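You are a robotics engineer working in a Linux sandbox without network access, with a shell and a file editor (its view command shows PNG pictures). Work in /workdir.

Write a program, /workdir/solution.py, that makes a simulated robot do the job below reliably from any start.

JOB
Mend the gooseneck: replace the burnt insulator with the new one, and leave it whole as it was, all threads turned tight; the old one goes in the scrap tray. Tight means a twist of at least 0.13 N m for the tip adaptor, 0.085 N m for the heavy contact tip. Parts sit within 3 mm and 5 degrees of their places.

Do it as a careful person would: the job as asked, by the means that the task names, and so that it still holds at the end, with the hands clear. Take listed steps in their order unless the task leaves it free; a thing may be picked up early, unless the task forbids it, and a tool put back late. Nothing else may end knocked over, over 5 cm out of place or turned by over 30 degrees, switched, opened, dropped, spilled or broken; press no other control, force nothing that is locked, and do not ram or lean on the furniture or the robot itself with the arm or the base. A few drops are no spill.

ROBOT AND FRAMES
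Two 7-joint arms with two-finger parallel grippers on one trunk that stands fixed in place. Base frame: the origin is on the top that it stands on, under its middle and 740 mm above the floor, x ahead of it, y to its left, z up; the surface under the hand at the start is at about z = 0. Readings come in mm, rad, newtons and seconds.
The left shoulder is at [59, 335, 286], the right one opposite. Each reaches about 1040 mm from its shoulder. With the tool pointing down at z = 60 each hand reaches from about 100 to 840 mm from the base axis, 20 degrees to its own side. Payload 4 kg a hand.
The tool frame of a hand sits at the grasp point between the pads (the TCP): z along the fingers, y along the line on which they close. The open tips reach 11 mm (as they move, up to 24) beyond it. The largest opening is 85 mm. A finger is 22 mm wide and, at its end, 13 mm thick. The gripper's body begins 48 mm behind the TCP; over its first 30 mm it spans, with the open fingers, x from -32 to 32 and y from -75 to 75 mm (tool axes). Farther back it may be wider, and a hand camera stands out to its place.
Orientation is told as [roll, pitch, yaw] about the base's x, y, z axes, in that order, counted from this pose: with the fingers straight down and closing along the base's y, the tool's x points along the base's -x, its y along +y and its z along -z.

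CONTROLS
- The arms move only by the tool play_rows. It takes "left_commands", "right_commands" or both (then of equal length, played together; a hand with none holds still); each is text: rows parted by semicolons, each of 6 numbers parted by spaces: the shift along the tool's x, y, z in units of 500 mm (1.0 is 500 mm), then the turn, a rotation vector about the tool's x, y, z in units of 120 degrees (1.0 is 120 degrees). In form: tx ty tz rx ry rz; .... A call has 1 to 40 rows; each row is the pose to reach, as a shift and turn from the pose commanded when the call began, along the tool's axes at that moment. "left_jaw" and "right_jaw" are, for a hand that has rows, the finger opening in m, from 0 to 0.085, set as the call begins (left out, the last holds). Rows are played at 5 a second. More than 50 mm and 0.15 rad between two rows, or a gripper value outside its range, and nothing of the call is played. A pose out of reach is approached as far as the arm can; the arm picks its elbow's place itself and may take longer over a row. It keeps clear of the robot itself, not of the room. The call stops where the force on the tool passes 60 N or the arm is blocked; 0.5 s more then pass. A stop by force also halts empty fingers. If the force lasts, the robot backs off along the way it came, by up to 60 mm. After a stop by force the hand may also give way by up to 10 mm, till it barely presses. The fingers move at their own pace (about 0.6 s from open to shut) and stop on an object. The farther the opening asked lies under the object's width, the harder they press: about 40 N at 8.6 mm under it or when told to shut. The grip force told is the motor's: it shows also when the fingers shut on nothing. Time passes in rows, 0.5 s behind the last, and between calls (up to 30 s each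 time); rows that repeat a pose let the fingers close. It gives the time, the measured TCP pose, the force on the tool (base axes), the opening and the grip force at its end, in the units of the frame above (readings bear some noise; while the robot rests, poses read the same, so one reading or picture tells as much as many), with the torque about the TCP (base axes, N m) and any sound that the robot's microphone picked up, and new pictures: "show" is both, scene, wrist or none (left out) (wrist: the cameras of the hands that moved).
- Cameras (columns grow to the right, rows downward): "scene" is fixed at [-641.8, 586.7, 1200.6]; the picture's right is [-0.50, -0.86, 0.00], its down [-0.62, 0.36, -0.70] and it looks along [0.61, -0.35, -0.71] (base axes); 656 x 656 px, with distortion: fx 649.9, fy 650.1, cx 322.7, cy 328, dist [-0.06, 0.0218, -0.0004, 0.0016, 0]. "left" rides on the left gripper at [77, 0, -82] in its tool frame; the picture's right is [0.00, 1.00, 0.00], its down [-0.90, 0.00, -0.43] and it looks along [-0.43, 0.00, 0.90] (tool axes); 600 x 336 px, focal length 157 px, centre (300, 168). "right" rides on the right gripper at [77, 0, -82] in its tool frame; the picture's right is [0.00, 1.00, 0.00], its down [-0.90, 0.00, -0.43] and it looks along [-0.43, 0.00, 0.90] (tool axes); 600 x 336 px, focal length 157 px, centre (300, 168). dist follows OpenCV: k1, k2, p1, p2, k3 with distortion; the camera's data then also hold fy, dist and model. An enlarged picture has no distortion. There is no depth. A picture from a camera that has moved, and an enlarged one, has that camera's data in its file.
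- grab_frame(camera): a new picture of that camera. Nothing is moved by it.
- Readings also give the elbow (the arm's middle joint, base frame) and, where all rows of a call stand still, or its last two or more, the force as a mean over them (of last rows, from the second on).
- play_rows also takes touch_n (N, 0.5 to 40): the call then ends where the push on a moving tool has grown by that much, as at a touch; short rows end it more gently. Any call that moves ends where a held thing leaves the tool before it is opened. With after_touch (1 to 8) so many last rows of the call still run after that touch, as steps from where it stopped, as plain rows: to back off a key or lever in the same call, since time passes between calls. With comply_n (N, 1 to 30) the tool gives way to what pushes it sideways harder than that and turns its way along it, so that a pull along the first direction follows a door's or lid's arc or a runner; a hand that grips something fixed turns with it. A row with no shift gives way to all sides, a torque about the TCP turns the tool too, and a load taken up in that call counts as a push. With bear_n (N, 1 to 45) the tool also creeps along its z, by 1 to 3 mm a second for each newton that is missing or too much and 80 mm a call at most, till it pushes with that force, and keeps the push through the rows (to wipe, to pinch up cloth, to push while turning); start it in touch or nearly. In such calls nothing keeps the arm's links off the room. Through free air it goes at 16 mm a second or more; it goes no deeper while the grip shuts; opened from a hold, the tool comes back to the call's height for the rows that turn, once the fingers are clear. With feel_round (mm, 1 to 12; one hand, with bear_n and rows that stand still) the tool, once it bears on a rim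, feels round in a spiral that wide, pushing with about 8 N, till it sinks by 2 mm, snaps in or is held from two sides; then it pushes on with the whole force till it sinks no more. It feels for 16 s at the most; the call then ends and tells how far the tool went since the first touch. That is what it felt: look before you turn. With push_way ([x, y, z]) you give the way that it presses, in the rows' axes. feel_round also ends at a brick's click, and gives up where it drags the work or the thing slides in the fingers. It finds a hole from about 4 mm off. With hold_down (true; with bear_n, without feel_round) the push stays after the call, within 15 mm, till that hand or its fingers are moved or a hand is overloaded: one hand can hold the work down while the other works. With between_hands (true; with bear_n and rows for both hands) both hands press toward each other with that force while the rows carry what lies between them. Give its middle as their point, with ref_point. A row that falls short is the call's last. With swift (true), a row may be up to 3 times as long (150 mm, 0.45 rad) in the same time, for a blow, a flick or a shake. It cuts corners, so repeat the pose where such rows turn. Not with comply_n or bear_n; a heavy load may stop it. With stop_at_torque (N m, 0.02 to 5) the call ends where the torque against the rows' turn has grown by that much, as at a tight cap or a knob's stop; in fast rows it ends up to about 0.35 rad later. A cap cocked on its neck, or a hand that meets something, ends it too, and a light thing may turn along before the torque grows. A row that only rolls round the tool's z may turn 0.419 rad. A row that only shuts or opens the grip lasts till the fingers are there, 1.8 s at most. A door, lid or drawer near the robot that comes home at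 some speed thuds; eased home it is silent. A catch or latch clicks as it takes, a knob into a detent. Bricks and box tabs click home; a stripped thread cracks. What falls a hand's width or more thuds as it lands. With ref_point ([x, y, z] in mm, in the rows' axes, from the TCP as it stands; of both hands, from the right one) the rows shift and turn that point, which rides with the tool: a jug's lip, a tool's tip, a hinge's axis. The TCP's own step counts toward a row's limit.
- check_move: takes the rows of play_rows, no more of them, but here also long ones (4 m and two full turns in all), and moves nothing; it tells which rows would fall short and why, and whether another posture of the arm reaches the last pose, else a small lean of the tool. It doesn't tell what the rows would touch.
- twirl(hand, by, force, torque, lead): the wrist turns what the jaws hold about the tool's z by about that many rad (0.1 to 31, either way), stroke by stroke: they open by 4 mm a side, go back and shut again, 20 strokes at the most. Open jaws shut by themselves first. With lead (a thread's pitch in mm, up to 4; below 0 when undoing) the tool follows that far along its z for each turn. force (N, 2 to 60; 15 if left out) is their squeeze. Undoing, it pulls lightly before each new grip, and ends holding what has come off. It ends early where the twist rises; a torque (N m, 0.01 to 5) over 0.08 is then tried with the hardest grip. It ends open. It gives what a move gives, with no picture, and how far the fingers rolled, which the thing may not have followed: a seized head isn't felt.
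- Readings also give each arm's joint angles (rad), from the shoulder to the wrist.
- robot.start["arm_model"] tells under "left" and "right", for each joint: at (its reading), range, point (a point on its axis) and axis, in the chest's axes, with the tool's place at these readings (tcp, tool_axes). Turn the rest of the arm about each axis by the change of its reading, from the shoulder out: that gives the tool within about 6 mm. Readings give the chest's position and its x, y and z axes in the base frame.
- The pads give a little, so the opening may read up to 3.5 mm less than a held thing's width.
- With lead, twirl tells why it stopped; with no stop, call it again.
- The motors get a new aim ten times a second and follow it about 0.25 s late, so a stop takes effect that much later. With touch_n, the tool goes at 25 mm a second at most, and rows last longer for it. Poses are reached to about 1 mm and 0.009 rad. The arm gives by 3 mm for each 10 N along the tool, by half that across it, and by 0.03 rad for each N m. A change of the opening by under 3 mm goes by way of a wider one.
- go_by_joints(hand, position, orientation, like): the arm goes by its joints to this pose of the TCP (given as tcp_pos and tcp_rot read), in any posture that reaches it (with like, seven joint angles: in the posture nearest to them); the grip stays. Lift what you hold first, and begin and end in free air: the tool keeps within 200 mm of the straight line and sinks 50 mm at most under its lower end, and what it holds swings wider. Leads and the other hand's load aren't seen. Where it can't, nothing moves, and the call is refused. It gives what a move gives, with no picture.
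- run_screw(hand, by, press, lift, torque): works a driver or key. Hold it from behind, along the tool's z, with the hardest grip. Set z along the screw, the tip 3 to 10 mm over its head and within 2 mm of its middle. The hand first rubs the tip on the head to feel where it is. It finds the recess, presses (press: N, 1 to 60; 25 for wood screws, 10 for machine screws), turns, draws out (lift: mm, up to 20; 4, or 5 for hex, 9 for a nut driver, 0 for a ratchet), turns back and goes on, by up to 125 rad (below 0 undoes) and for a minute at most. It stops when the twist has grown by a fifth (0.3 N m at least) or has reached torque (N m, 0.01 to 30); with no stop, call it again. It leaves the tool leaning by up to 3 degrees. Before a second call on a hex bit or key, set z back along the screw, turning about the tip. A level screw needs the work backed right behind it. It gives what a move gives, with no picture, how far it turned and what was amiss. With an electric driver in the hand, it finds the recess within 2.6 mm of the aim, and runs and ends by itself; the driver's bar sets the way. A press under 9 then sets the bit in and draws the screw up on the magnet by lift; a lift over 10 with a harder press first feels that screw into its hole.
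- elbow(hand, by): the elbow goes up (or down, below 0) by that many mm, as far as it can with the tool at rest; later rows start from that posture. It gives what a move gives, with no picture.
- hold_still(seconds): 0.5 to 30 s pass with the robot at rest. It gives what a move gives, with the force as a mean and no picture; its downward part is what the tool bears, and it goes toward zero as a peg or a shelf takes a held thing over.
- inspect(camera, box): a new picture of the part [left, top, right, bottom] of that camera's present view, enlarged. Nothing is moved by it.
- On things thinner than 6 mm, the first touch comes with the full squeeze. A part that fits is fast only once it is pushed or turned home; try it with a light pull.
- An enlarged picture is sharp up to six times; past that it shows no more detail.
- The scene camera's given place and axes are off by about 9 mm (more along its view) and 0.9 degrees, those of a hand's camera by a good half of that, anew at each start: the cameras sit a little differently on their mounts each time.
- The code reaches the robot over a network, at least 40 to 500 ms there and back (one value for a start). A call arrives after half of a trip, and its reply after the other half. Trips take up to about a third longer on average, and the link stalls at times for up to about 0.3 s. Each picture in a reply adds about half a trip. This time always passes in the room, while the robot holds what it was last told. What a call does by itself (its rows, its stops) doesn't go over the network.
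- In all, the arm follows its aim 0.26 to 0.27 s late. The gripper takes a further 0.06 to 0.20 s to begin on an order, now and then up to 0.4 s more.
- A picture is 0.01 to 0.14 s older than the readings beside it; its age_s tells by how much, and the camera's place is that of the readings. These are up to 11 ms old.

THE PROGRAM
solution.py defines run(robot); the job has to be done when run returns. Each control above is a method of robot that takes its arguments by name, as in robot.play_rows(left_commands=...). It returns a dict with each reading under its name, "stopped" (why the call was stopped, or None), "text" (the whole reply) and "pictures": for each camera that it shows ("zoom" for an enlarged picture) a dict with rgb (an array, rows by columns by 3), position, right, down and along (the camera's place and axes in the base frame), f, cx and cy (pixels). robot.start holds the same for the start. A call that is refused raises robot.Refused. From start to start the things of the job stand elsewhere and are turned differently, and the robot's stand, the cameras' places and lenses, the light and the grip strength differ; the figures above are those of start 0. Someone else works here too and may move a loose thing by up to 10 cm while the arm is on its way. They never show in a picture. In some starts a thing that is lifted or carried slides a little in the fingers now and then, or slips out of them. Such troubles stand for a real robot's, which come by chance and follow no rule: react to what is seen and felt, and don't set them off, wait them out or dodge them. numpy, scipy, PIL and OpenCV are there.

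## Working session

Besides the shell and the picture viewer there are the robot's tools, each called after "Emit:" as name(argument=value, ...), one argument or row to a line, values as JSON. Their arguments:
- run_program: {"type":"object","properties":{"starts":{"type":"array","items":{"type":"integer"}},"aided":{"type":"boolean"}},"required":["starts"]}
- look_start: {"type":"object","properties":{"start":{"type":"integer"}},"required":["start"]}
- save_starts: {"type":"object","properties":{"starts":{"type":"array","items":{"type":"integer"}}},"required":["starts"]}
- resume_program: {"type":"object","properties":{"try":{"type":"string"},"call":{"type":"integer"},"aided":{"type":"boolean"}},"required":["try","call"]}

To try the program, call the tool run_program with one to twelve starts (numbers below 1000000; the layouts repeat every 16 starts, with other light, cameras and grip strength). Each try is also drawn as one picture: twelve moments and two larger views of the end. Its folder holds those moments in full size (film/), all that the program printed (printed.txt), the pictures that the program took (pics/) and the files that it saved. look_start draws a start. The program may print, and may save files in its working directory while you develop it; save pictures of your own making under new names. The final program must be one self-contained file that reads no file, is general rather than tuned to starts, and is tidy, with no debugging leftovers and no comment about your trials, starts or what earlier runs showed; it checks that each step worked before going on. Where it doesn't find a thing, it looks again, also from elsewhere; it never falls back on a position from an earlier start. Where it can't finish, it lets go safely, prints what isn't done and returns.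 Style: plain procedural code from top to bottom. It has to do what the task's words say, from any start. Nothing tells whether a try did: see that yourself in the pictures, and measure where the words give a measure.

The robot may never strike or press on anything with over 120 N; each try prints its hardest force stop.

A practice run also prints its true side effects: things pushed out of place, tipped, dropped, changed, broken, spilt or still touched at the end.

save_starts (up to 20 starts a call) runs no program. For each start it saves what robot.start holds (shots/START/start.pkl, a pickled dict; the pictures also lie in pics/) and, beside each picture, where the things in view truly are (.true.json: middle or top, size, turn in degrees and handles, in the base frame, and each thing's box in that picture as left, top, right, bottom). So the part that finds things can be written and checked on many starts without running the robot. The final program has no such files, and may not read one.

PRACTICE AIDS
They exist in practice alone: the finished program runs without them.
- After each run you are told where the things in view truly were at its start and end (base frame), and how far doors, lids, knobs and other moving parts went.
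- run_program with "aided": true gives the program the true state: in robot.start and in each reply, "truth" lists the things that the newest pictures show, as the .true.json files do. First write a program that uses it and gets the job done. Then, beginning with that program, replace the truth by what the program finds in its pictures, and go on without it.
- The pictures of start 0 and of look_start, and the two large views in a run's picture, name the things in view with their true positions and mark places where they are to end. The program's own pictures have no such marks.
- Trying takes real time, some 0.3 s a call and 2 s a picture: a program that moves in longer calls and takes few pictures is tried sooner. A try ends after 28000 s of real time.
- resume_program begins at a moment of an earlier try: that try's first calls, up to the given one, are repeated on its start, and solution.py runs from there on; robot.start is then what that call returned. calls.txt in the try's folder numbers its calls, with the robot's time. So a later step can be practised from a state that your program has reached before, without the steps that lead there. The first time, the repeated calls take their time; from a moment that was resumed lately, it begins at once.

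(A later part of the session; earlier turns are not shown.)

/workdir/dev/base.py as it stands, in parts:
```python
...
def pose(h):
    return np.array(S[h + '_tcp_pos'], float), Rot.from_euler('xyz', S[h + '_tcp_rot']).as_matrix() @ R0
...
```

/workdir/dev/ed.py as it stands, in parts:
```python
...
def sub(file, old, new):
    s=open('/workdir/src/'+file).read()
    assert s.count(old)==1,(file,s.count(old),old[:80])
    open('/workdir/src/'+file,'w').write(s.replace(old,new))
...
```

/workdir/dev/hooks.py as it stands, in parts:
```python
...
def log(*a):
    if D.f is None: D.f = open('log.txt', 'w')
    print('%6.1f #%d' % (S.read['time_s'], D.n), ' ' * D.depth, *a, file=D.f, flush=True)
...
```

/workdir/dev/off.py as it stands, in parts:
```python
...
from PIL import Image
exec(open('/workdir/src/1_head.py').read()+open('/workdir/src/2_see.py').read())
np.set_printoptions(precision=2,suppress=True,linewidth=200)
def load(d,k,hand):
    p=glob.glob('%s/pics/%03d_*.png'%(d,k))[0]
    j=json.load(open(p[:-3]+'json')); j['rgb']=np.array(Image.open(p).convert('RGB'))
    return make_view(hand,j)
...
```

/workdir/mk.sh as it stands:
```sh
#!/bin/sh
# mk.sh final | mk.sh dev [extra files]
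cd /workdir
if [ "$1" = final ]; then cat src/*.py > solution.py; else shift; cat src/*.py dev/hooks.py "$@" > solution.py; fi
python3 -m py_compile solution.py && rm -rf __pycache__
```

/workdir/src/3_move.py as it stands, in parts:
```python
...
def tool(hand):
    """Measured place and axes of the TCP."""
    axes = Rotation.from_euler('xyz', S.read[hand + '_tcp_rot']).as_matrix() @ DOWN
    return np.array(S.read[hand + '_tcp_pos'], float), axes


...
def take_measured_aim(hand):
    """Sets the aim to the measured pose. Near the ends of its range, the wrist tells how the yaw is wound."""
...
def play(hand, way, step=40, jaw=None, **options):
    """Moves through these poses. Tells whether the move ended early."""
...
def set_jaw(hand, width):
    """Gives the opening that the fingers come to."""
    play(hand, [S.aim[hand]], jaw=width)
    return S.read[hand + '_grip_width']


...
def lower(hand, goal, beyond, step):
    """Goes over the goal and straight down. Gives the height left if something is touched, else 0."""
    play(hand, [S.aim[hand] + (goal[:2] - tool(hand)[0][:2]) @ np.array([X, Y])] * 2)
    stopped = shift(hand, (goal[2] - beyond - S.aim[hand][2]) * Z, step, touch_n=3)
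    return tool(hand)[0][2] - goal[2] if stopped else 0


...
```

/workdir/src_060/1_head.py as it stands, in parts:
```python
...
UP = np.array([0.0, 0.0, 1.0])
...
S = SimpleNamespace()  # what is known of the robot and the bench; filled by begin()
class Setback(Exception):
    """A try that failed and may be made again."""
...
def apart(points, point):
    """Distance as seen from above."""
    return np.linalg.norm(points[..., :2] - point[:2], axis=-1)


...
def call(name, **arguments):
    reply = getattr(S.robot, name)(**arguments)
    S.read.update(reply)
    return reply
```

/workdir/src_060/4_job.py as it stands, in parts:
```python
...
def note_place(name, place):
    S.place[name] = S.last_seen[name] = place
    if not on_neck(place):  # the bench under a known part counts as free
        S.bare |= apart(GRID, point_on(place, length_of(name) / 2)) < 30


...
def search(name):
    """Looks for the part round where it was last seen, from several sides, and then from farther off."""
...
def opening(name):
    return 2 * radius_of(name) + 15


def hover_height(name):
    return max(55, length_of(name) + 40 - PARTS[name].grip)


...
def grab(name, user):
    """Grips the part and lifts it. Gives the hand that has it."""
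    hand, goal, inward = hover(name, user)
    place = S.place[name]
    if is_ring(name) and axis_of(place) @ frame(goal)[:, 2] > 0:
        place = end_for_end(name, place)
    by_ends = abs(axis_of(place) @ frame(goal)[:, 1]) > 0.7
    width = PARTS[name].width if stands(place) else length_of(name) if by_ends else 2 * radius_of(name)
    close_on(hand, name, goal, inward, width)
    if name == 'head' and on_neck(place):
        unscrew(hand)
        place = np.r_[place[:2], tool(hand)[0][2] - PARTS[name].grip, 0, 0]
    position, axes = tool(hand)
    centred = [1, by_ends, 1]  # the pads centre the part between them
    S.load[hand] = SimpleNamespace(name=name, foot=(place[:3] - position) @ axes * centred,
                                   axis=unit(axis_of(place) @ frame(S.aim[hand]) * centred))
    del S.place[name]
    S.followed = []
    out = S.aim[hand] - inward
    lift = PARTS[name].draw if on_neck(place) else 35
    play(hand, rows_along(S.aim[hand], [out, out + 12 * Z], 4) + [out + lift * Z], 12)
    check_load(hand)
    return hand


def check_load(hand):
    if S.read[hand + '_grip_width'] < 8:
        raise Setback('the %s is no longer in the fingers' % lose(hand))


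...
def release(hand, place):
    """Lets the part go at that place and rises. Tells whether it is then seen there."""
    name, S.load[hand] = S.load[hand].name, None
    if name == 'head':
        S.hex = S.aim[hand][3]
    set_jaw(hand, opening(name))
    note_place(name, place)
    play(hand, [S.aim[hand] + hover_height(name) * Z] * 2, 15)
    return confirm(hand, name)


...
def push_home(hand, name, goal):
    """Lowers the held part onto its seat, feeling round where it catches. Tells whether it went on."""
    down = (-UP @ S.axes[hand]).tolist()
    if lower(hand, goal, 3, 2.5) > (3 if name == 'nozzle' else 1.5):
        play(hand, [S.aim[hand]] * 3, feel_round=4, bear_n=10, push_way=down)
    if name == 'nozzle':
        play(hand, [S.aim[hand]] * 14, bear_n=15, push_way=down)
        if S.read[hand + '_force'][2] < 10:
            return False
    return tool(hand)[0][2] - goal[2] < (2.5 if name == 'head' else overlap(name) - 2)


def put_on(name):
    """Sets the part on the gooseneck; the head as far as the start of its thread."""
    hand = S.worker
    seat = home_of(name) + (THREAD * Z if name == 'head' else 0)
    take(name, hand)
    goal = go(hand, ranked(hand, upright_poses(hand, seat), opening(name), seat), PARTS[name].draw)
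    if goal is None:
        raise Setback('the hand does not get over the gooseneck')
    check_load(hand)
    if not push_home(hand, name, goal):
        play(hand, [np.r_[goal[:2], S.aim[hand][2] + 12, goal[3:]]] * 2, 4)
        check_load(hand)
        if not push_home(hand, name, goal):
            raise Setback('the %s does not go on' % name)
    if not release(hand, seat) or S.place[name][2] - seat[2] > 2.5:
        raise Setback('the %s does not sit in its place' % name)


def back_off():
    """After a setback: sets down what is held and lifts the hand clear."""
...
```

```bash
cd /workdir && python3 - <<'E'
import glob,re,collections
c=collections.Counter(); miss=[]
for f in sorted(glob.glob('runs/*/log.txt')):
    stage=''; got=False; on=False; done=False
    for l in open(f):
        m=re.search(r'#\d+  > (.*)',l)
        if m and 'back_off' not in l: stage=m.group(1).strip()
        if stage=='put_on nozzle': on=True
        if on and '> release' in l and '125.' in l: done=True
        for s in re.findall(r'heard: ([a-z, ]*)',l):
            if 'thud' not in s: c[stage,s]+=1
            if on and 'snap' in s: got=True
    if done: c['done',got]+=1
    if done and not got: miss.append(f)
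for k,v in sorted(c.items(),key=str): print(k,v)
print(miss)
E
for f in runs/0[4-6]*/log.txt; do awk -v f=$f '/feel_round/{print f": "$0; n=2; next} n>0 && / \. [lr] /{print "      "$0; n--}' $f | sed 's/ e-\?[0-9]* W[0-9]* J[^ ]*//' | cut -c1-330; done | head -120
```

```text
('', 'pop') 7
('', 'snap') 4
('done', False) 1
('done', True) 103
('put_on nozzle', 'pop') 2
('put_on nozzle', 'snap') 104
('take_off nozzle', 'pop') 156
('take_off nozzle', 'snap') 1
['runs/024_start1/log.txt']
runs/040_start100/log.txt:  288.3 #173   . l [ 203.4 -283.8  152. ] [ 0.   -0.   -2.37] F [0.5, -0.1, 1.3] Mz 0.01 w 20.2 e6 J1.4,0.9,0.1,1.0,-0.1,1.3,-2.1 {'feel_round': 4, 'bear_n': 10} ['the left tool went since the first touch: [-2.0, 0.7, -15.4]', 'stopped in row 3 (left hand): it sank and bears again, or is held from two s
       289.6 #174    . l [ 203.4 -283.8  151.9] [ 0.   -0.   -2.37] F [0.2, -0.7, 0.8] Mz -0.03 w 36.0 e6 J1.4,0.9,0.1,1.0,-0.1,1.3,-2.1 {'left_jaw': 0.036} 
       291.2 #175    . l [ 203.8 -284.   206.3] [ 0.   -0.   -2.37] F [0.4, -0.5, -0.3] Mz 0.0 w 36.0 e6 J1.4,0.9,0.1,0.9,-0.1,1.4,-2.1  
runs/040_start100/log.txt:  338.2 #200   . l [ 203.  -284.4  204. ] [0.01 0.01 2.14] F [-14.9, 0.9, 8.4] Mz 0.02 w 11.9 e-40 J1.2,0.9,-0.3,0.9,0.2,1.4,-0.4 {'feel_round': 4, 'bear_n': 10} ['the left tool went since the first touch: [0.3, 0.4, -0.5]']
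       339.9 #201    . l [ 214.3 -281.8  198.8] [-0.01  0.    2.15] F [-3.2, -0.2, 1.2] Mz 0.01 w 33.9 e-37 J1.2,0.9,-0.3,0.9,0.2,1.4,-0.4 {'left_jaw': 0.0334} 
       341.6 #202    . l [ 216.6 -282.1  253. ] [-0.01  0.01  2.15] F [0.1, 0.2, -0.7] Mz -0.04 w 33.6 e-31 J1.2,0.9,-0.3,0.7,0.2,1.6,-0.4  
runs/040_start100/log.txt:  467.0 #255   . l [ 203.1 -286.1  197.4] [-0.    0.01  1.46] F [-0.1, -0.6, 0.4] Mz -0.02 w 20.0 e-26 J1.3,0.9,-0.2,0.9,0.1,1.4,0.3 {'feel_round': 4, 'bear_n': 10} ['the left tool went since the first touch: [-0.8, 1.7, -17.8]', 'stopped in row 3 (left hand): it sank and bears again, or is held from tw
       468.3 #256    . l [ 203.1 -286.1  197.3] [-0.    0.01  1.46] F [-0.7, 0.7, -0.2] Mz 0.0 w 36.0 e-26 J1.3,0.9,-0.2,0.9,0.1,1.4,0.3 {'left_jaw': 0.0356} 
       469.9 #257    . l [ 203.8 -286.5  252. ] [-0.    0.01  1.46] F [-0.3, 0.5, 0.1] Mz -0.01 w 36.0 e-23 J1.3,0.9,-0.2,0.7,0.1,1.6,0.3  
runs/040_start100/log.txt:  592.8 #331   . l [ 202.9 -285.1  173.4] [-0.    0.01  2.85] F [-0.6, -0.4, -0.3] Mz 0.0 w 27.0 e-32 J1.3,0.9,-0.2,0.9,0.2,1.4,-1.2 {'feel_round': 4, 'bear_n': 10} ['the left tool went since the first touch: [-0.6, -0.1, -0.7]', 'heard: snap', 'stopped in row 3 (left hand): it sank and bears again, or 
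       596.2 #332   . l [ 202.9 -285.1  173.3] [0.   0.01 2.85] F [-2.2, 4.7, 13.4] Mz -0.01 w 27.0 e-32 J1.3,0.9,-0.2,0.9,0.2,1.4,-1.2 {'bear_n': 15} 
       597.6 #333    . l [ 202.9 -285.1  173.3] [0.   0.01 2.85] F [1.2, -0.2, -0.4] Mz -0.01 w 43.7 e-32 J1.3,0.9,-0.2,0.9,0.2,1.4,-1.2 {'left_jaw': 0.043} 
runs/040_start101/log.txt:  522.8 #265   . l [ 203.3 -284.5  198.1] [-0.    0.01  1.46] F [-0.9, -1.3, 0.1] Mz 0.03 w 20.4 e-26 J1.3,0.9,-0.2,0.9,0.1,1.4,0.3 {'feel_round': 4, 'bear_n': 10} ['the left tool went since the first touch: [1.8, 0.0, -17.9]', 'stopped in row 3 (left hand): it sank and bears again, or is held from two 
       524.4 #266    . l [ 203.3 -284.5  198. ] [-0.    0.01  1.46] F [0.8, 0.6, -1.3] Mz -0.02 w 35.7 e-26 J1.3,0.9,-0.2,0.9,0.1,1.4,0.3 {'left_jaw': 0.0356} 
       526.2 #267    . l [ 203.3 -284.6  253.8] [-0.    0.01  1.46] F [-0.1, 0.4, 0.2] Mz -0.01 w 35.7 e-23 J1.3,0.9,-0.2,0.7,0.1,1.6,0.3  
runs/040_start101/log.txt:  560.0 #282   . l [ 202.9 -284.   173.2] [-0.    0.01  1.46] F [-0.1, 0.2, 0.6] Mz 0.01 w 27.6 e-30 J1.3,0.9,-0.2,0.9,0.2,1.3,0.3 {'feel_round': 4, 'bear_n': 10} ['the left tool went since the first touch: [0.1, -1.0, -0.8]', 'heard: snap', 'stopped in row 3 (left hand): it sank and bears again, or is 
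       563.6 #283   . l [ 202.9 -284.   173.2] [-0.    0.01  1.45] F [-0.6, 4.3, 14.7] Mz -0.06 w 27.6 e-31 J1.3,0.9,-0.2,0.9,0.2,1.3,0.3 {'bear_n': 15} 
       565.7 #284    . l [ 203.  -283.5  162.7] [-0.    0.01  1.45] F [-0.6, -0.1, -1.3] Mz -0.01 w 43.7 e-32 J1.3,0.9,-0.2,0.9,0.2,1.3,0.3 {'left_jaw': 0.043} 
runs/040_start103/log.txt:  328.1 #176   . l [ 203.7 -284.1  150.5] [-0.   -0.   -2.38] F [-0.3, 1.7, 0.6] Mz 0.01 w 20.4 e37 J1.5,0.9,0.3,1.0,-0.3,1.3,-2.0 {'feel_round': 4, 'bear_n': 10} ['the left tool went since the first touch: [-1.1, -0.7, -15.4]', 'stopped in row 3 (left hand): it sank and bears again, or is held from two
       329.6 #177    . l [ 203.7 -284.1  150.5] [-0.   -0.   -2.38] F [-0.2, 0.1, 0.2] Mz -0.02 w 36.5 e37 J1.5,0.9,0.3,1.0,-0.3,1.3,-2.0 {'left_jaw': 0.036} 
       331.3 #178    . l [ 204.5 -284.5  205.6] [-0.   -0.   -2.38] F [0.5, 0.2, 0.3] Mz -0.01 w 36.5 e30 J1.5,0.9,0.3,0.9,-0.2,1.4,-2.0  
runs/040_start103/log.txt:  489.5 #250   . l [ 203.3 -284.9  196.6] [ 0.01  0.   -3.08] F [0.0, 0.7, 1.7] Mz 0.01 w 19.9 e-18 J1.3,0.9,-0.1,0.9,0.1,1.4,-1.4 {'feel_round': 4, 'bear_n': 10} ['the left tool went since the first touch: [-1.0, 1.6, -17.8]', 'stopped in row 3 (left hand): it sank and bears again, or is held from two 
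       491.0 #251    . l [ 203.3 -284.8  197. ] [ 0.    0.   -3.08] F [-0.1, 0.5, 0.0] Mz 0.03 w 36.1 e-17 J1.3,0.9,-0.1,0.9,0.1,1.4,-1.4 {'left_jaw': 0.0356} 
       492.7 #252    . l [ 203.7 -284.5  251.5] [ 0.    0.   -3.08] F [-0.2, 0.0, -0.1] Mz 0.03 w 36.1 e-17 J1.3,0.9,-0.1,0.7,0.1,1.6,-1.4  
runs/040_start103/log.txt:  526.2 #268   . l [ 202.7 -285.   173.2] [ 0.    0.   -3.08] F [0.1, 1.1, 1.0] Mz -0.04 w 27.3 e-17 J1.3,0.9,-0.1,0.9,0.1,1.3,-1.4 {'feel_round': 4, 'bear_n': 10} ['the left tool went since the first touch: [-0.2, 0.5, -0.8]', 'heard: snap', 'stopped in row 3 (left hand): it sank and bears again, or is
       529.8 #269   . l [ 202.7 -285.   173.2] [ 0.    0.   -3.08] F [-0.7, 5.1, 14.0] Mz -0.05 w 27.3 e-19 J1.3,0.9,-0.1,0.9,0.1,1.3,-1.4 {'bear_n': 15} 
       531.6 #270    . l [ 202.9 -285.   164.1] [-0.   -0.   -3.08] F [0.3, 0.4, -0.2] Mz 0.0 w 43.6 e-15 J1.3,0.9,-0.1,0.9,0.1,1.3,-1.4 {'left_jaw': 0.043} 
runs/040_start104/log.txt:  360.6 #233   . l [ 105.2 -204.4  150.1] [ 0.01 -0.01  3.07] F [-0.8, -0.7, 1.0] Mz 0.0 w 20.6 e5 J1.5,0.7,0.1,1.4,-0.1,1.1,-1.4 {'feel_round': 4, 'bear_n': 10} ['the left tool went since the first touch: [2.7, 1.8, -15.3]', 'stopped in row 3 (left hand): it sank and bears again, or is held from two si
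       361.9 #234    . l [ 105.2 -204.4  150. ] [ 0.01 -0.01  3.07] F [0.0, 0.3, -0.3] Mz 0.03 w 36.7 e5 J1.5,0.7,0.1,1.4,-0.1,1.1,-1.4 {'left_jaw': 0.036} 
       363.5 #235    . l [ 105.4 -205.4  205.7] [ 0.01 -0.01  3.07] F [0.0, -0.2, -0.6] Mz -0.01 w 36.7 e3 J1.5,0.6,0.1,1.3,-0.1,1.2,-1.4  
runs/040_start104/log.txt:  542.2 #337   . l [ 108.3 -204.6  197.5] [0.   0.   3.07] F [0.4, -0.3, 0.9] Mz 0.01 w 20.6 e-20 J1.4,0.6,-0.1,1.3,0.1,1.2,-1.5 {'feel_round': 4, 'bear_n': 10} ['the left tool went since the first touch: [-1.2, 1.8, -17.9]', 'stopped in row 3 (left hand): it sank and bears again, or is held from two si
       543.5 #338    . l [ 108.3 -204.6  197.4] [0.   0.   3.07] F [-0.2, -1.0, -0.9] Mz 0.0 w 36.0 e-20 J1.4,0.6,-0.1,1.3,0.1,1.2,-1.5 {'left_jaw': 0.0356} 
       545.1 #339    . l [ 108.3 -204.2  251.8] [0.   0.   3.07] F [0.6, 0.4, -0.2] Mz -0.02 w 36.0 e-21 J1.4,0.6,-0.1,1.2,0.1,1.3,-1.5  
runs/040_start104/log.txt:  573.9 #355   . l [ 111.1 -205.3  174.4] [0.   0.   3.07] F [-0.1, 0.0, -0.7] Mz 0.0 w 28.1 e-22 J1.4,0.7,-0.1,1.4,0.1,1.1,-1.5 {'feel_round': 4, 'bear_n': 10} ['the left tool went since the first touch: [-0.2, 0.2, -0.8]', 'heard: snap', 'stopped in row 3 (left hand): it sank and bears again, or is he
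       577.3 #356   . l [ 111.1 -205.3  174.4] [0.   0.   3.07] F [0.3, 4.2, 14.4] Mz -0.07 w 28.1 e-20 J1.4,0.7,-0.1,1.4,0.1,1.1,-1.5 {'bear_n': 15} 
       579.5 #357    . l [ 111.8 -204.9  165.4] [0.   0.   3.07] F [-0.5, -0.1, 0.1] Mz 0.01 w 43.3 e-23 J1.4,0.7,-0.1,1.4,0.1,1.1,-1.5 {'left_jaw': 0.043} 
runs/040_start105/log.txt:  312.4 #175   . l [ 154.8 -153.5  150.8] [-0.01 -0.02 -0.33] F [13.5, -7.9, 5.1] Mz 0.04 w 20.4 e-52 J1.2,0.6,-0.3,1.6,0.2,1.0,1.9 {'feel_round': 4, 'bear_n': 10} ['the left tool went since the first touch: [-0.6, 0.1, -0.2]']
       314.2 #176    . l [ 144.7 -149.1  145.6] [ 0.02  0.   -0.34] F [-0.3, -0.2, 0.2] Mz -0.01 w 36.2 e-55 J1.2,0.6,-0.3,1.6,0.2,1.0,1.9 {'left_jaw': 0.036} 
       315.8 #177    . l [ 146.2 -149.6  200.4] [ 0.02  0.   -0.34] F [-0.3, -1.0, 0.6] Mz 0.01 w 36.2 e-50 J1.2,0.6,-0.3,1.5,0.2,1.1,1.9  
runs/040_start105/log.txt:  340.8 #192   . l [ 155.7 -154.1  205.1] [-0.    0.01 -0.33] F [-0.6, -1.7, 2.0] Mz -0.01 w 12.1 e-56 J1.1,0.6,-0.4,1.5,0.2,1.1,1.9 {'feel_round': 4, 'bear_n': 10} ['the left tool went since the first touch: [-0.2, -0.9, -5.0]', 'stopped in row 3 (left hand): it sank and bears again, or is held from tw
       342.1 #193    . l [ 155.7 -154.1  205. ] [-0.    0.01 -0.33] F [0.2, 0.9, -0.2] Mz 0.03 w 33.9 e-56 J1.1,0.6,-0.4,1.5,0.2,1.1,1.9 {'left_jaw': 0.0334} 
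       343.7 #194    . l [ 155.8 -154.2  259.9] [-0.    0.01 -0.33] F [-0.5, 0.5, 0.6] Mz 0.01 w 33.9 e-54 J1.1,0.5,-0.4,1.4,0.2,1.3,1.9  
runs/040_start105/log.txt:  500.6 #268   . l [ 156.7 -153.6  197.1] [-0.    0.02  2.13] F [-0.7, 0.0, -0.3] Mz -0.01 w 20.3 e12 J1.5,0.5,0.1,1.5,-0.1,1.1,-0.3 {'feel_round': 4, 'bear_n': 10} ['the left tool went since the first touch: [-1.0, 0.8, 0.0]', 'stopped in row 3 (left hand): it sank and bears again, or is held from two 
       501.9 #269    . l [ 156.8 -153.5  197.1] [-0.    0.02  2.13] F [0.3, 0.0, 0.0] Mz 0.0 w 35.8 e12 J1.5,0.5,0.1,1.5,-0.1,1.1,-0.3 {'left_jaw': 0.0356} 
       503.6 #270    . l [ 156.  -152.5  253.5] [-0.    0.02  2.13] F [0.1, -0.3, -0.6] Mz 0.0 w 35.8 e9 J1.5,0.5,0.1,1.4,-0.1,1.2,-0.3  
runs/040_start106/log.txt:  336.9 #183   . r [209.  290.5 151.7] [ 0.01  0.01 -1.8 ] F [0.4, 0.4, 0.5] Mz 0.01 w 20.6 e-26 J1.4,0.9,0.3,0.9,-0.2,1.3,0.1 {'feel_round': 4, 'bear_n': 10} ['the right tool went since the first touch: [-4.1, 0.0, -15.3]', 'stopped in row 3 (right hand): it sank and bears again, or is held from two si
       338.5 #184    . r [209.  290.5 151.6] [ 0.01  0.01 -1.8 ] F [0.3, 0.1, 0.4] Mz -0.03 w 36.0 e-26 J1.4,0.9,0.3,0.9,-0.2,1.3,0.1 {'right_jaw': 0.036} 
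       340.3 #185    . r [208.6 289.9 206.6] [ 0.01  0.01 -1.8 ] F [-0.4, 0.0, 0.1] Mz 0.02 w 36.0 e-20 J1.4,0.9,0.3,0.8,-0.2,1.4,0.1  
runs/040_start106/log.txt:  370.8 #200   . r [207.7 291.3 203.4] [-0.   0.   0.3] F [-1.5, -0.3, 0.5] Mz 0.02 w 12.0 e34 J1.3,0.9,-0.2,0.8,0.2,1.5,2.0 {'feel_round': 4, 'bear_n': 10} ['the right tool went since the first touch: [-0.6, 2.5, -6.8]', 'stopped in row 3 (right hand): it sank and bears again, or is held from two sides
       372.3 #201    . r [207.6 291.3 203.3] [-0.   0.   0.3] F [-0.2, -0.6, -0.3] Mz 0.03 w 34.0 e32 J1.3,0.9,-0.2,0.8,0.2,1.5,2.0 {'right_jaw': 0.0334} 
       374.1 #202    . r [207.3 291.1 259.1] [-0.   0.   0.3] F [0.4, 0.8, -0.1] Mz 0.04 w 34.0 e28 J1.3,0.9,-0.2,0.6,0.2,1.6,2.0  
runs/040_start107/log.txt:  509.3 #307   . l [ 202.3 -285.3  173. ] [-0.    0.   -2.72] F [-0.5, -0.3, 0.4] Mz 0.01 w 27.5 e-6 J1.3,0.9,0.0,0.9,0.0,1.3,-1.8 {'feel_round': 4, 'bear_n': 10} ['the left tool went since the first touch: [-0.4, -0.1, -0.8]', 'heard: snap', 'stopped in row 3 (left hand): it sank and bears again, or is
       512.8 #308   . l [ 202.3 -285.3  173. ] [ 0.    0.   -2.72] F [-1.7, 3.6, 14.1] Mz 0.01 w 27.5 e-8 J1.3,0.9,0.0,0.9,0.0,1.3,-1.8 {'bear_n': 15} 
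       514.2 #309    . l [ 202.4 -285.2  172.9] [ 0.    0.   -2.72] F [-0.5, 1.2, 0.6] Mz -0.01 w 43.0 e-8 J1.3,0.9,0.0,0.9,0.0,1.3,-1.8 {'left_jaw': 0.043} 
runs/040_start108/log.txt:  314.8 #173   . l [ 158.7 -157.3  155.9] [0.   0.01 1.78] F [-0.9, -1.0, 0.4] Mz -0.02 w 20.3 e10 J1.4,0.6,0.1,1.6,-0.1,1.0,0.1 {'feel_round': 4, 'bear_n': 10} ['the left tool went since the first touch: [-1.5, -1.4, -15.4]', 'head pan, tilt: [0.12, 1.201]', 'stopped in row 3 (left hand): it sank and b
       316.2 #174    . l [ 158.7 -157.3  155.9] [0.   0.01 1.78] F [-0.1, 0.2, -0.1] Mz 0.0 w 36.2 e10 J1.4,0.6,0.1,1.6,-0.1,1.0,0.1 {'left_jaw': 0.036} ['head pan, tilt: [0.12, 1.201]']
       317.9 #175    . l [ 159.6 -156.   212.5] [0.   0.01 1.78] F [-0.1, -0.1, -0.4] Mz 0.0 w 36.2 e5 J1.4,0.5,0.1,1.5,-0.1,1.1,0.0  ['head pan, tilt: [0.12, 1.201]']
runs/040_start108/log.txt:  343.9 #190   . l [ 157.9 -155.3  203.3] [0.   0.01 1.78] F [0.2, -0.5, 0.3] Mz -0.04 w 12.0 e1 J1.4,0.5,0.1,1.5,-0.0,1.1,0.0 {'feel_round': 4, 'bear_n': 10} ['the left tool went since the first touch: [-2.7, 0.6, -6.6]', 'head pan, tilt: [0.12, 1.201]', 'stopped in row 3 (left hand): it sank and bears
       345.0 #191    . l [ 157.9 -155.3  203.2] [0.   0.01 1.78] F [0.2, 0.4, 0.3] Mz -0.01 w 33.9 e1 J1.4,0.5,0.1,1.5,-0.0,1.1,0.0 {'left_jaw': 0.0334} ['head pan, tilt: [0.12, 1.201]']
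       346.7 #192    . l [ 158.  -156.   258.7] [0.   0.01 1.78] F [0.4, -0.5, 0.4] Mz 0.02 w 33.9 e0 J1.4,0.5,0.0,1.4,-0.0,1.3,0.0  ['head pan, tilt: [0.12, 1.201]']
runs/040_start108/log.txt:  471.6 #244   . l [ 158.8 -154.8  198. ] [ 0.01  0.   -3.1 ] F [0.9, -0.5, 0.6] Mz -0.03 w 20.3 e43 J1.6,0.5,0.4,1.5,-0.2,1.1,-1.2 {'feel_round': 4, 'bear_n': 10} ['the left tool went since the first touch: [-2.2, 0.1, -17.9]', 'head pan, tilt: [0.12, 1.201]', 'stopped in row 3 (left hand): it sank and
       473.0 #245    . l [ 159.6 -154.6  198.1] [ 0.01  0.   -3.1 ] F [0.2, 0.5, -0.7] Mz 0.01 w 35.3 e43 J1.6,0.5,0.4,1.5,-0.2,1.1,-1.2 {'left_jaw': 0.0356} ['head pan, tilt: [0.12, 1.201]']
       474.7 #246    . l [ 157.9 -156.   252.6] [ 0.   0.  -3.1] F [0.4, 0.4, -0.6] Mz 0.03 w 35.3 e41 J1.6,0.5,0.4,1.4,-0.2,1.3,-1.2  ['head pan, tilt: [0.12, 1.201]']
runs/040_start109/log.txt:  302.1 #171   . l [ 207.3 -280.7  148.9] [ 0.   -0.   -2.37] F [1.7, -2.4, 8.0] Mz 0.02 w 20.4 e0 J1.3,0.9,0.0,1.0,-0.0,1.3,-2.1 {'feel_round': 4, 'bear_n': 10} ['the left tool went since the first touch: [0.2, 0.0, 0.0]']
       303.9 #172    . l [ 206.4 -278.9  142.8] [-0.01  0.   -2.37] F [-0.5, 0.3, 0.0] Mz 0.03 w 36.4 e0 J1.4,0.9,0.0,1.0,-0.0,1.3,-2.1 {'left_jaw': 0.036} 
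       305.5 #173    . l [ 207.4 -278.8  198.5] [-0.01  0.   -2.37] F [0.8, 0.2, 0.4] Mz 0.03 w 36.4 e0 J1.3,0.9,0.0,0.9,-0.0,1.4,-2.1  
runs/040_start109/log.txt:  486.1 #262   . l [ 202.7 -286.1  173.7] [0.   0.01 1.47] F [0.8, -0.6, 0.3] Mz -0.01 w 27.4 e-30 J1.3,0.9,-0.2,0.9,0.2,1.3,0.3 {'feel_round': 4, 'bear_n': 10} ['the left tool went since the first touch: [0.7, -1.6, -59.6]', 'heard: snap', 'stopped in row 3 (left hand): it sank and bears again, or is h
       489.6 #263   . l [ 202.6 -286.1  173.7] [-0.    0.01  1.47] F [-1.0, 4.9, 13.1] Mz 0.05 w 27.4 e-29 J1.3,0.9,-0.2,0.9,0.2,1.3,0.3 {'bear_n': 15} 
       491.8 #264    . l [ 202.6 -286.   163.6] [-0.    0.01  1.47] F [-0.3, 0.0, -0.7] Mz -0.01 w 42.8 e-30 J1.3,0.9,-0.2,0.9,0.2,1.3,0.2 {'left_jaw': 0.043} 
runs/040_start110/log.txt:  356.5 #220   . l [ 203.5 -285.3  151. ] [ 0.   -0.   -3.07] F [0.0, -0.5, 0.3] Mz 0.02 w 21.1 e-13 J1.3,0.9,-0.1,0.9,0.1,1.3,-1.4 {'feel_round': 4, 'bear_n': 10} ['the left tool went since the first touch: [0.1, 0.3, -14.3]', 'stopped in row 3 (left hand): it sank and bears again, or is held from two 
       358.0 #221    . l [ 203.5 -285.3  150.9] [ 0.   -0.   -3.07] F [0.7, -0.9, 1.2] Mz 0.03 w 36.5 e-13 J1.3,0.9,-0.1,1.0,0.1,1.3,-1.4 {'left_jaw': 0.036} 
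       359.7 #222    . l [ 204.  -285.   205.3] [ 0.   -0.   -3.07] F [-0.1, -0.2, 0.1] Mz -0.01 w 36.5 e-15 J1.3,0.9,-0.1,0.8,0.1,1.4,-1.4  
runs/040_start110/log.txt:  546.9 #307   . l [ 203.8 -284.1  172.1] [-0.   -0.01 -2.37] F [0.0, 0.2, 0.1] Mz -0.01 w 27.9 e6 J1.4,0.9,0.1,0.9,-0.1,1.3,-2.1 {'feel_round': 4, 'bear_n': 10} ['the left tool went since the first touch: [-2.2, 2.2, -59.8]', 'heard: snap', 'stopped in row 3 (left hand): it sank and bears again, or is 
       550.5 #308   . l [ 203.9 -284.1  172.1] [ 0.   -0.01 -2.37] F [-1.6, 4.8, 14.1] Mz -0.01 w 27.9 e7 J1.4,0.9,0.1,0.9,-0.1,1.3,-2.1 {'bear_n': 15} 
       552.2 #309    . l [ 203.8 -284.1  171.9] [ 0.   -0.01 -2.37] F [0.4, -0.3, -0.6] Mz 0.01 w 43.0 e6 J1.4,0.9,0.1,0.9,-0.1,1.3,-2.1 {'left_jaw': 0.043} 
runs/040_start111/log.txt:  313.9 #171   . r [ 92.3 104.5 150.5] [ 0.01 -0.    0.11] F [1.4, 0.4, 0.8] Mz 0.02 w 20.9 e30 J1.4,0.5,-0.2,1.8,0.1,0.9,1.6 {'feel_round': 4, 'bear_n': 10} ['the right tool went since the first touch: [1.6, -0.2, -15.3]', 'head pan, tilt: [-0.374, 1.201]', 'stopped in row 3 (right hand): it sank and b
       315.3 #172    . r [ 92.3 104.6 150.4] [0.   0.   0.11] F [0.9, 0.0, -0.1] Mz 0.01 w 35.7 e34 J1.4,0.5,-0.2,1.8,0.1,0.9,1.6 {'right_jaw': 0.036} ['head pan, tilt: [-0.374, 1.201]']
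       317.1 #173    . r [ 92.  104.9 206.7] [0.   0.   0.11] F [0.1, -0.5, 0.4] Mz 0.03 w 35.7 e33 J1.3,0.4,-0.2,1.7,0.1,1.1,1.7  ['head pan, tilt: [-0.374, 1.201]']
runs/040_start111/log.txt:  473.3 #242   . r [ 90.1 105.2 196.7] [-0.   -0.    0.11] F [0.0, -0.9, 0.5] Mz 0.01 w 20.4 e47 J1.3,0.4,-0.3,1.7,0.2,1.0,1.6 {'feel_round': 4, 'bear_n': 10} ['the right tool went since the first touch: [-0.5, 1.9, -17.8]', 'head pan, tilt: [-0.374, 1.201]', 'stopped in row 3 (right hand): it sank and 
       474.8 #243    . r [ 90.2 105.2 196.6] [-0.   -0.    0.11] F [-0.1, 1.1, 0.1] Mz 0.0 w 35.4 e47 J1.3,0.4,-0.3,1.7,0.2,1.0,1.6 {'right_jaw': 0.0356} ['head pan, tilt: [-0.374, 1.201]']
       476.5 #244    . r [ 90.6 105.1 251.2] [-0.   -0.    0.11] F [-0.7, 0.9, 0.4] Mz 0.0 w 35.4 e43 J1.2,0.4,-0.4,1.6,0.1,1.2,1.6  ['head pan, tilt: [-0.374, 1.201]']
runs/040_start111/log.txt:  509.8 #260   . r [ 89.9 104.8 172.4] [ 0.   -0.    0.11] F [-1.1, 0.5, 0.1] Mz -0.01 w 26.6 e50 J1.3,0.5,-0.4,1.7,0.2,1.0,1.6 {'feel_round': 4, 'bear_n': 10} ['the right tool went since the first touch: [-0.6, 0.8, -0.8]', 'head pan, tilt: [-0.374, 1.201]', 'heard: snap', 'stopped in row 3 (right hand
       513.3 #261   . r [ 89.9 104.8 172.4] [ 0.   -0.    0.11] F [-0.6, -4.4, 14.2] Mz 0.04 w 26.6 e52 J1.3,0.5,-0.4,1.7,0.2,1.0,1.6 {'bear_n': 15} ['head pan, tilt: [-0.374, 1.201]']
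       515.3 #262    . r [ 89.9 104.7 172.3] [ 0.   -0.    0.11] F [-0.2, -0.2, 0.0] Mz 0.0 w 43.6 e52 J1.3,0.5,-0.4,1.7,0.2,1.0,1.6 {'right_jaw': 0.043} ['head pan, tilt: [-0.374, 1.201]']
runs/041_start14/log.txt:  567.1 #337   . l [ 202.8 -285.2  152.4] [ 0.   -0.01  2.5 ] F [0.2, -0.5, 0.8] Mz 0.01 w 20.8 e41 J1.5,0.9,0.4,0.9,-0.3,1.3,-0.5 {'feel_round': 4, 'bear_n': 10} ['the left tool went since the first touch: [0.3, -1.0, 0.0]', 'stopped in row 3 (left hand): it sank and bears again, or is held from two sid
       568.4 #338    . l [ 202.8 -285.3  152.3] [ 0.   -0.01  2.5 ] F [0.0, 0.3, 0.7] Mz -0.02 w 35.8 e40 J1.5,0.9,0.4,0.9,-0.3,1.3,-0.5 {'left_jaw': 0.036} 
       570.2 #339    . l [ 202.5 -286.1  207.4] [ 0.   -0.01  2.5 ] F [-0.1, 0.2, -0.1] Mz 0.0 w 35.8 e35 J1.5,0.9,0.4,0.8,-0.3,1.5,-0.6  
runs/041_start14/log.txt:  599.5 #354   . l [ 202.7 -285.4  203.1] [-0.01  0.02  1.45] F [-0.5, -2.0, 0.8] Mz -0.02 w 11.9 e6 J1.4,0.8,0.1,0.9,-0.1,1.4,0.4 {'feel_round': 4, 'bear_n': 10} ['the left tool went since the first touch: [-0.2, 0.3, -0.1]', 'stopped in row 3 (left hand): it sank and bears again, or is held from two si
       601.0 #355    . l [ 202.4 -285.5  203.4] [-0.    0.02  1.45] F [0.9, 0.4, -0.1] Mz 0.0 w 33.5 e4 J1.4,0.8,0.1,0.9,-0.1,1.4,0.4 {'left_jaw': 0.0334} 
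       602.8 #356    . l [ 202.5 -284.7  257.8] [-0.    0.02  1.45] F [-1.4, 0.5, -0.1] Mz 0.03 w 33.5 e3 J1.4,0.8,0.1,0.8,-0.1,1.5,0.4  
runs/041_start14/log.txt:  804.4 #452   . l [ 202.2 -284.5  172.7] [0.   0.01 2.16] F [0.3, 0.6, -0.1] Mz -0.02 w 27.3 e26 J1.4,0.9,0.2,0.9,-0.2,1.3,-0.3 {'feel_round': 4, 'bear_n': 10} ['the left tool went since the first touch: [0.1, 1.6, -14.1]', 'heard: snap', 'stopped in row 3 (left hand): it sank and bears again, or is hel
       808.0 #453   . l [ 202.2 -284.4  172.7] [0.   0.01 2.16] F [-0.6, 5.1, 12.6] Mz -0.08 w 27.3 e24 J1.4,0.9,0.2,0.9,-0.2,1.3,-0.3 {'bear_n': 15} 
       809.6 #454    . l [ 202.2 -284.4  172.6] [0.   0.01 2.16] F [-0.1, 0.2, -0.3] Mz -0.01 w 43.4 e24 J1.4,0.9,0.2,0.9,-0.2,1.3,-0.3 {'left_jaw': 0.043} 
runs/041_start15/log.txt:  403.0 #233   . r [ 92.9 105.6 150.2] [-0.01  0.   -1.99] F [-0.6, -0.7, 0.4] Mz 0.0 w 20.7 e34 J1.3,0.5,-0.2,1.8,0.1,0.9,-0.4 {'feel_round': 4, 'bear_n': 10} ['the right tool went since the first touch: [1.1, -0.4, 0.0]', 'stopped in row 3 (right hand): it sank and bears again, or is held from two side
       404.4 #234    . r [ 93.2 105.5 150.3] [ 0.   -0.   -1.98] F [-1.2, -0.2, -0.6] Mz 0.0 w 36.6 e29 J1.4,0.5,-0.2,1.8,0.1,0.9,-0.4 {'right_jaw': 0.036} 
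       406.0 #235    . r [ 93.  106.  206.3] [ 0.   -0.   -1.98] F [0.1, 0.3, -0.1] Mz 0.0 w 36.6 e33 J1.3,0.4,-0.2,1.7,0.1,1.1,-0.4  
runs/041_start2/log.txt:  742.3 #375   . l [ 159.2 -153.8  199.7] [ 0.   -0.01 -2.75] F [0.2, -1.4, 0.0] Mz 0.02 w 20.3 e-45 J1.2,0.5,-0.3,1.5,0.2,1.1,-1.9 {'feel_round': 4, 'bear_n': 10} ['the left tool went since the first touch: [1.2, 2.2, -17.9]', 'stopped in row 3 (left hand): it sank and bears again, or is held from two si
       743.7 #376    . l [ 159.2 -153.8  199.6] [ 0.   -0.01 -2.75] F [0.3, -0.2, -0.1] Mz 0.02 w 34.8 e-45 J1.2,0.5,-0.3,1.5,0.2,1.1,-1.9 {'left_jaw': 0.0356} 
       745.3 #377    . l [ 158.7 -153.2  254.9] [ 0.01 -0.01 -2.75] F [0.5, 0.2, 1.1] Mz 0.01 w 34.8 e-45 J1.2,0.5,-0.3,1.4,0.1,1.3,-1.9  
runs/041_start8/log.txt:  451.9 #265   . l [ 107.3 -205.   204.9] [ 0.01  0.   -2.88] F [-0.8, -1.4, 5.8] Mz 0.02 w 12.1 e31 J1.6,0.6,0.3,1.3,-0.2,1.2,-1.6 {'feel_round': 4, 'bear_n': 10} ['the left tool went since the first touch: [-0.1, 0.4, -0.8]', 'head pan, tilt: [-0.305, 1.201]']
       453.3 #266    . l [ 108.1 -203.2  200.2] [-0.   -0.   -2.88] F [0.0, 1.1, 0.6] Mz -0.01 w 34.1 e34 J1.6,0.6,0.3,1.3,-0.2,1.2,-1.6 {'left_jaw': 0.0334} ['head pan, tilt: [-0.305, 1.201]']
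       455.0 #267    . l [ 107.1 -203.7  255.9] [ 0.   -0.   -2.88] F [0.8, 0.2, 0.5] Mz 0.0 w 34.1 e27 J1.6,0.6,0.3,1.2,-0.2,1.3,-1.6  ['head pan, tilt: [-0.305, 1.201]']
runs/042_start1/log.txt:  425.9 #248   . l [ 108.4 -204.9  202.7] [ 0.    0.01 -2.5 ] F [3.9, 0.8, 8.7] Mz -0.02 w 12.3 e15 J1.6,0.6,0.2,1.3,-0.1,1.2,-2.1 {'feel_round': 4, 'bear_n': 10} ['the left tool went since the first touch: [-0.2, -0.4, -0.6]']
       427.8 #249    . l [ 105.5 -203.5  196.5] [-0.01  0.01 -2.5 ] F [0.2, -0.2, 0.2] Mz 0.01 w 33.7 e15 J1.6,0.6,0.2,1.3,-0.1,1.2,-2.1 {'left_jaw': 0.0334} 
       429.6 #250    . l [ 105.5 -204.5  252.3] [-0.01  0.01 -2.5 ] F [0.2, -1.0, 0.6] Mz -0.01 w 33.7 e14 J1.6,0.6,0.2,1.2,-0.1,1.4,-2.1  
runs/042_start12/log.txt:  345.3 #212   . l [ 156.9 -153.5  204. ] [-0.    0.03  2.13] F [0.3, 1.9, -0.1] Mz -0.03 w 12.1 e50 J1.6,0.5,0.4,1.5,-0.2,1.1,-0.2 {'feel_round': 4, 'bear_n': 10} ['the left tool went since the first touch: [-0.5, 0.6, -0.2]', 'stopped in row 3 (left hand): it sank and bears again, or is held from two s
       346.6 #213    . l [ 156.9 -153.5  204. ] [-0.    0.03  2.13] F [-0.3, 0.6, -1.0] Mz -0.01 w 33.8 e50 J1.6,0.5,0.4,1.5,-0.2,1.1,-0.2 {'left_jaw': 0.0334} 
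       348.2 #214    . l [ 156.8 -153.4  259. ] [-0.    0.03  2.13] F [-0.1, 0.1, -0.2] Mz 0.02 w 33.8 e43 J1.6,0.5,0.4,1.4,-0.2,1.2,-0.2  
runs/042_start3/log.txt:  384.3 #190   . r [209.6 290.4 201.4] [-0.    0.01 -1.8 ] F [0.3, 0.5, 0.8] Mz 0.01 w 11.8 e18 J1.3,0.9,-0.1,0.8,0.1,1.4,-0.0 {'feel_round': 4, 'bear_n': 10} ['the right tool went since the first touch: [0.5, -3.6, -6.9]', 'stopped in row 3 (right hand): it sank and bears again, or is held from two sides
       385.9 #191    . r [209.6 290.4 201.4] [-0.    0.01 -1.8 ] F [-0.1, -0.2, 0.2] Mz 0.0 w 33.5 e18 J1.3,0.9,-0.1,0.8,0.1,1.4,-0.0 {'right_jaw': 0.0334} 
       387.9 #192    . r [210.  290.5 256.1] [-0.    0.01 -1.8 ] F [0.0, -0.2, 0.5] Mz 0.0 w 33.5 e15 J1.3,0.9,-0.1,0.7,0.1,1.6,-0.0  
runs/042_start5/log.txt:  339.4 #223   . l [ 203.  -284.4  203.8] [ 0.01 -0.01 -2.38] F [0.4, 0.1, 0.4] Mz -0.01 w 12.1 e-6 J1.3,0.8,-0.0,0.9,0.0,1.4,-2.1 {'feel_round': 4, 'bear_n': 10} ['the left tool went since the first touch: [0.0, 0.3, -0.2]', 'stopped in row 3 (left hand): it sank and bears again, or is held from two side
       340.2 #224    . l [ 203.1 -284.5  203.8] [ 0.   -0.01 -2.38] F [0.4, -0.2, 0.2] Mz 0.01 w 33.5 e-10 J1.3,0.9,-0.0,0.9,-0.0,1.4,-2.1 {'left_jaw': 0.0334} 
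       341.9 #225    . l [ 203.3 -283.1  258.5] [ 0.   -0.01 -2.38] F [0.6, -0.1, -0.3] Mz 0.02 w 33.5 e-5 J1.3,0.8,0.0,0.7,-0.0,1.6,-2.1  
runs/042_start8/log.txt:  484.9 #294   . l [ 108.4 -204.7  151.1] [ 0.   -0.01  3.07] F [-0.4, -0.2, 1.4] Mz -0.02 w 20.8 e28 J1.6,0.7,0.2,1.4,-0.2,1.1,-1.3 {'feel_round': 4, 'bear_n': 10} ['the left tool went since the first touch: [3.2, 0.9, -15.3]', 'head pan, tilt: [-0.305, 1.201]', 'stopped in row 3 (left hand): it sank and
       486.1 #295    . l [ 108.5 -204.8  151. ] [ 0.   -0.01  3.07] F [0.1, -0.2, -0.9] Mz -0.01 w 35.6 e27 J1.6,0.7,0.2,1.4,-0.2,1.1,-1.3 {'left_jaw': 0.036} ['head pan, tilt: [-0.305, 1.201]']
       487.8 #296    . l [ 109.1 -205.7  206.1] [ 0.   -0.01  3.07] F [1.4, 0.7, -0.4] Mz 0.03 w 35.6 e23 J1.6,0.6,0.2,1.3,-0.2,1.2,-1.3  ['head pan, tilt: [-0.305, 1.201]']
runs/043_start10/log.txt:  378.6 #307   . r [209.9 289.2 149.9] [ 0.    0.01 -1.45] F [1.6, 0.5, 1.0] Mz 0.02 w 20.4 e35 J1.2,0.9,-0.2,0.9,0.2,1.3,0.3 {'feel_round': 4, 'bear_n': 10} ['the right tool went since the first touch: [1.1, 1.2, -15.2]', 'stopped in row 3 (right hand): it sank and bears again, or is held from two sides
       379.6 #308    . r [209.8 289.1 149.7] [ 0.    0.   -1.45] F [-0.4, -0.1, -1.3] Mz 0.0 w 36.5 e36 J1.2,0.9,-0.2,0.9,0.2,1.3,0.3 {'right_jaw': 0.036} 
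       381.2 #309    . r [209.  288.2 203.1] [ 0.    0.01 -1.45] F [-0.4, -0.9, 0.0] Mz -0.01 w 36.5 e30 J1.2,0.9,-0.2,0.8,0.2,1.4,0.3  
```

```bash
cd /workdir && python3 - <<'E'
exec(open('dev/ed.py').read())
import inspect
print(open('dev/ed.py').read())
sub('src/1_head.py', """    S.read.update(reply)
    return reply
""", """    S.read.update(reply)
    for sound in re.findall(r'\\b(snap|pop)\\b', reply['text']):  # of the nozzle, as it takes or comes off
        S.snapped = sound == 'snap'
    return reply
""")
sub('src/4_job.py', """    name, S.load[hand] = S.load[hand].name, None
    if name == 'head':
        S.hex = S.aim[hand][3]
    set_jaw(hand, opening(name))
    note_place(name, place)
    play(hand, [S.aim[hand] + hover_height(name) * Z] * 2, 15)
""", """    name, S.load[hand], pose = S.load[hand].name, None, S.aim[hand]
    if name == 'head':
        S.hex = pose[3]
    set_jaw(hand, opening(name))
    note_place(name, place)
    if apart(tool(hand)[0], pose) > 3:  # an arm that was pushing has sprung aside
        take_measured_aim(hand)
        play(hand, [np.r_[pose[:2], S.aim[hand][2], pose[3:]]] * 2, 4)
    play(hand, [S.aim[hand] + hover_height(name) * Z] * 2, 15)
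""")
sub('src/4_job.py', """    if lower(hand, goal, 3, 2.5) > (3 if name == 'nozzle' else 1.5):
""", """    if lower(hand, goal, 3, 2.5) > (3 if name == 'nozzle' else 1.5) and not S.snapped:
""")
sub('src/4_job.py', """        if S.read[hand + '_force'][2] < 10:
            return False
""", """        return S.snapped
""")
sub('src/4_job.py', """    check_load(hand)
    if not push_home(hand, name, goal):
        play(""", """    check_load(hand)
    S.snapped = False
    if not push_home(hand, name, goal):
        play(""")
sub('src/4_job.py', """        raise Setback('the %s does not sit in its place' % name)
""", """        raise Setback('the %s does not sit in its place' % name)
    if name == 'nozzle' and not S.snapped:
        raise Setback('the nozzle has come loose again')
""")
E
diff -r src_060 src; sed -n 285,297p runs/060_start154/calls.txt
```

```text
import re
def sub(file, old, new):
    s=open('/workdir/src/'+file).read()
    assert s.count(old)==1,(file,s.count(old),old[:80])
    open('/workdir/src/'+file,'w').write(s.replace(old,new))
def fn(file, name, new):
    s=open('/workdir/src/'+file).read()
    m=re.search(r'^def %s\(.*?(?=^def |^# ---|^class |\Z)'%name,s,re.S|re.M); assert m,name
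    open('/workdir/src/'+file,'w').write(s[:m.start()]+(new.strip('\n')+'\n\n\n' if new else '')+s[m.end():])

285 538.7 s play_rows
286 540.0 s play_rows
287 544.5 s play_rows
288 546.1 s play_rows
289 548.2 s play_rows
290 548.6 s check_move
291 552.0 s play_rows
292 553.3 s play_rows
293 562.2 s play_rows
294 564.5 s play_rows
295 582.0 s play_rows
296 585.8 s play_rows
297 587.7 s play_rowsTraceback (most recent call last):
  File "<stdin>", line 4, in <module>
  File "<string>", line 3, in sub
FileNotFoundError: [Errno 2] No such file or directory: '/workdir/src/src/1_head.py'
```

```bash
cd /workdir && python3 - <<'E'
exec(open('dev/ed.py').read())
sub('1_head.py', """    S.read.update(reply)
    return reply
""", """    S.read.update(reply)
    for sound in re.findall(r'\\b(snap|pop)\\b', reply['text']):  # of the nozzle, as it takes or comes off
        S.snapped = sound == 'snap'
    return reply
""")
sub('4_job.py', """    name, S.load[hand] = S.load[hand].name, None
    if name == 'head':
        S.hex = S.aim[hand][3]
    set_jaw(hand, opening(name))
    note_place(name, place)
""", """    name, S.load[hand], before = S.load[hand].name, None, tool(hand)[0]
    if name == 'head':
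        S.hex = S.aim[hand][3]
    set_jaw(hand, opening(name))
    note_place(name, place)
    if apart(tool(hand)[0], before) > 3:  # an arm that was pushing has sprung aside
        take_measured_aim(hand)
        play(hand, [np.r_[before[:2], S.aim[hand][2:]]] * 2, 4)
""")
sub('4_job.py', """    if lower(hand, goal, 3, 2.5) > (3 if name == 'nozzle' else 1.5):
""", """    if lower(hand, goal, 3, 2.5) > (3 if name == 'nozzle' else 1.5) and not S.snapped:
""")
sub('4_job.py', """        if S.read[hand + '_force'][2] < 10:
            return False
""", """        return S.snapped
""")
sub('4_job.py', """    check_load(hand)
    if not push_home(hand, name, goal):
        play(""", """    check_load(hand)
    S.snapped = False
    if not push_home(hand, name, goal):
        play(""")
sub('4_job.py', """        raise Setback('the %s does not sit in its place' % name)
""", """        raise Setback('the %s does not sit in its place' % name)
    if name == 'nozzle' and not S.snapped:
        raise Setback('the nozzle has come loose again')
""")
E
diff -r src_060 src; ./mk.sh dev; ls dev; awk 'length>110' src/*.py
```

```text
diff -r src_060/1_head.py src/1_head.py
147a148,149
>     for sound in re.findall(r'\b(snap|pop)\b', reply['text']):  # of the nozzle, as it takes or comes off
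>         S.snapped = sound == 'snap'
diff -r src_060/4_job.py src/4_job.py
404c404
<     name, S.load[hand] = S.load[hand].name, None
---
>     name, S.load[hand], before = S.load[hand].name, None, tool(hand)[0]
408a409,411
>     if apart(tool(hand)[0], before) > 3:  # an arm that was pushing has sprung aside
>         take_measured_aim(hand)
>         play(hand, [np.r_[before[:2], S.aim[hand][2:]]] * 2, 4)
644c647
<     if lower(hand, goal, 3, 2.5) > (3 if name == 'nozzle' else 1.5):
---
>     if lower(hand, goal, 3, 2.5) > (3 if name == 'nozzle' else 1.5) and not S.snapped:
648,649c651
<         if S.read[hand + '_force'][2] < 10:
<             return False
---
>         return S.snapped
661a664
>     S.snapped = False
668a672,673
>     if name == 'nozzle' and not S.snapped:
>         raise Setback('the nozzle has come loose again')
base.py
base2.py
base3.py
begin.py
cam.py
col.py
colstat.py
cs.py
depth.py
drop.py
ed.py
endsheet.py
feel.py
fp.py
hooks.py
lc
lg
lg.sh
lg2.sh
mech.py
off.py
rdrop.py
rv.py
show.py
starts.py
stations.py
stretch.py
t1.py
t2.py
t3.py
tsee.py
```

```bash
cd /workdir && cat > dev/feelall.py <<'E'

_push_home = push_home
def push_home(hand, name, goal):
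    r = _push_home(hand, name, goal)
    if hand == 'left' and r:
        log('FORCED feel_round')
        play(hand, [S.aim[hand]] * 3, feel_round=4, bear_n=10, push_way=(-UP @ S.axes[hand]).tolist())
        if name == 'nozzle':
            play(hand, [S.aim[hand]] * 14, bear_n=15, push_way=(-UP @ S.axes[hand]).tolist())
    return r
E
./mk.sh dev dev/feelall.py
```

```text
(no output)
```

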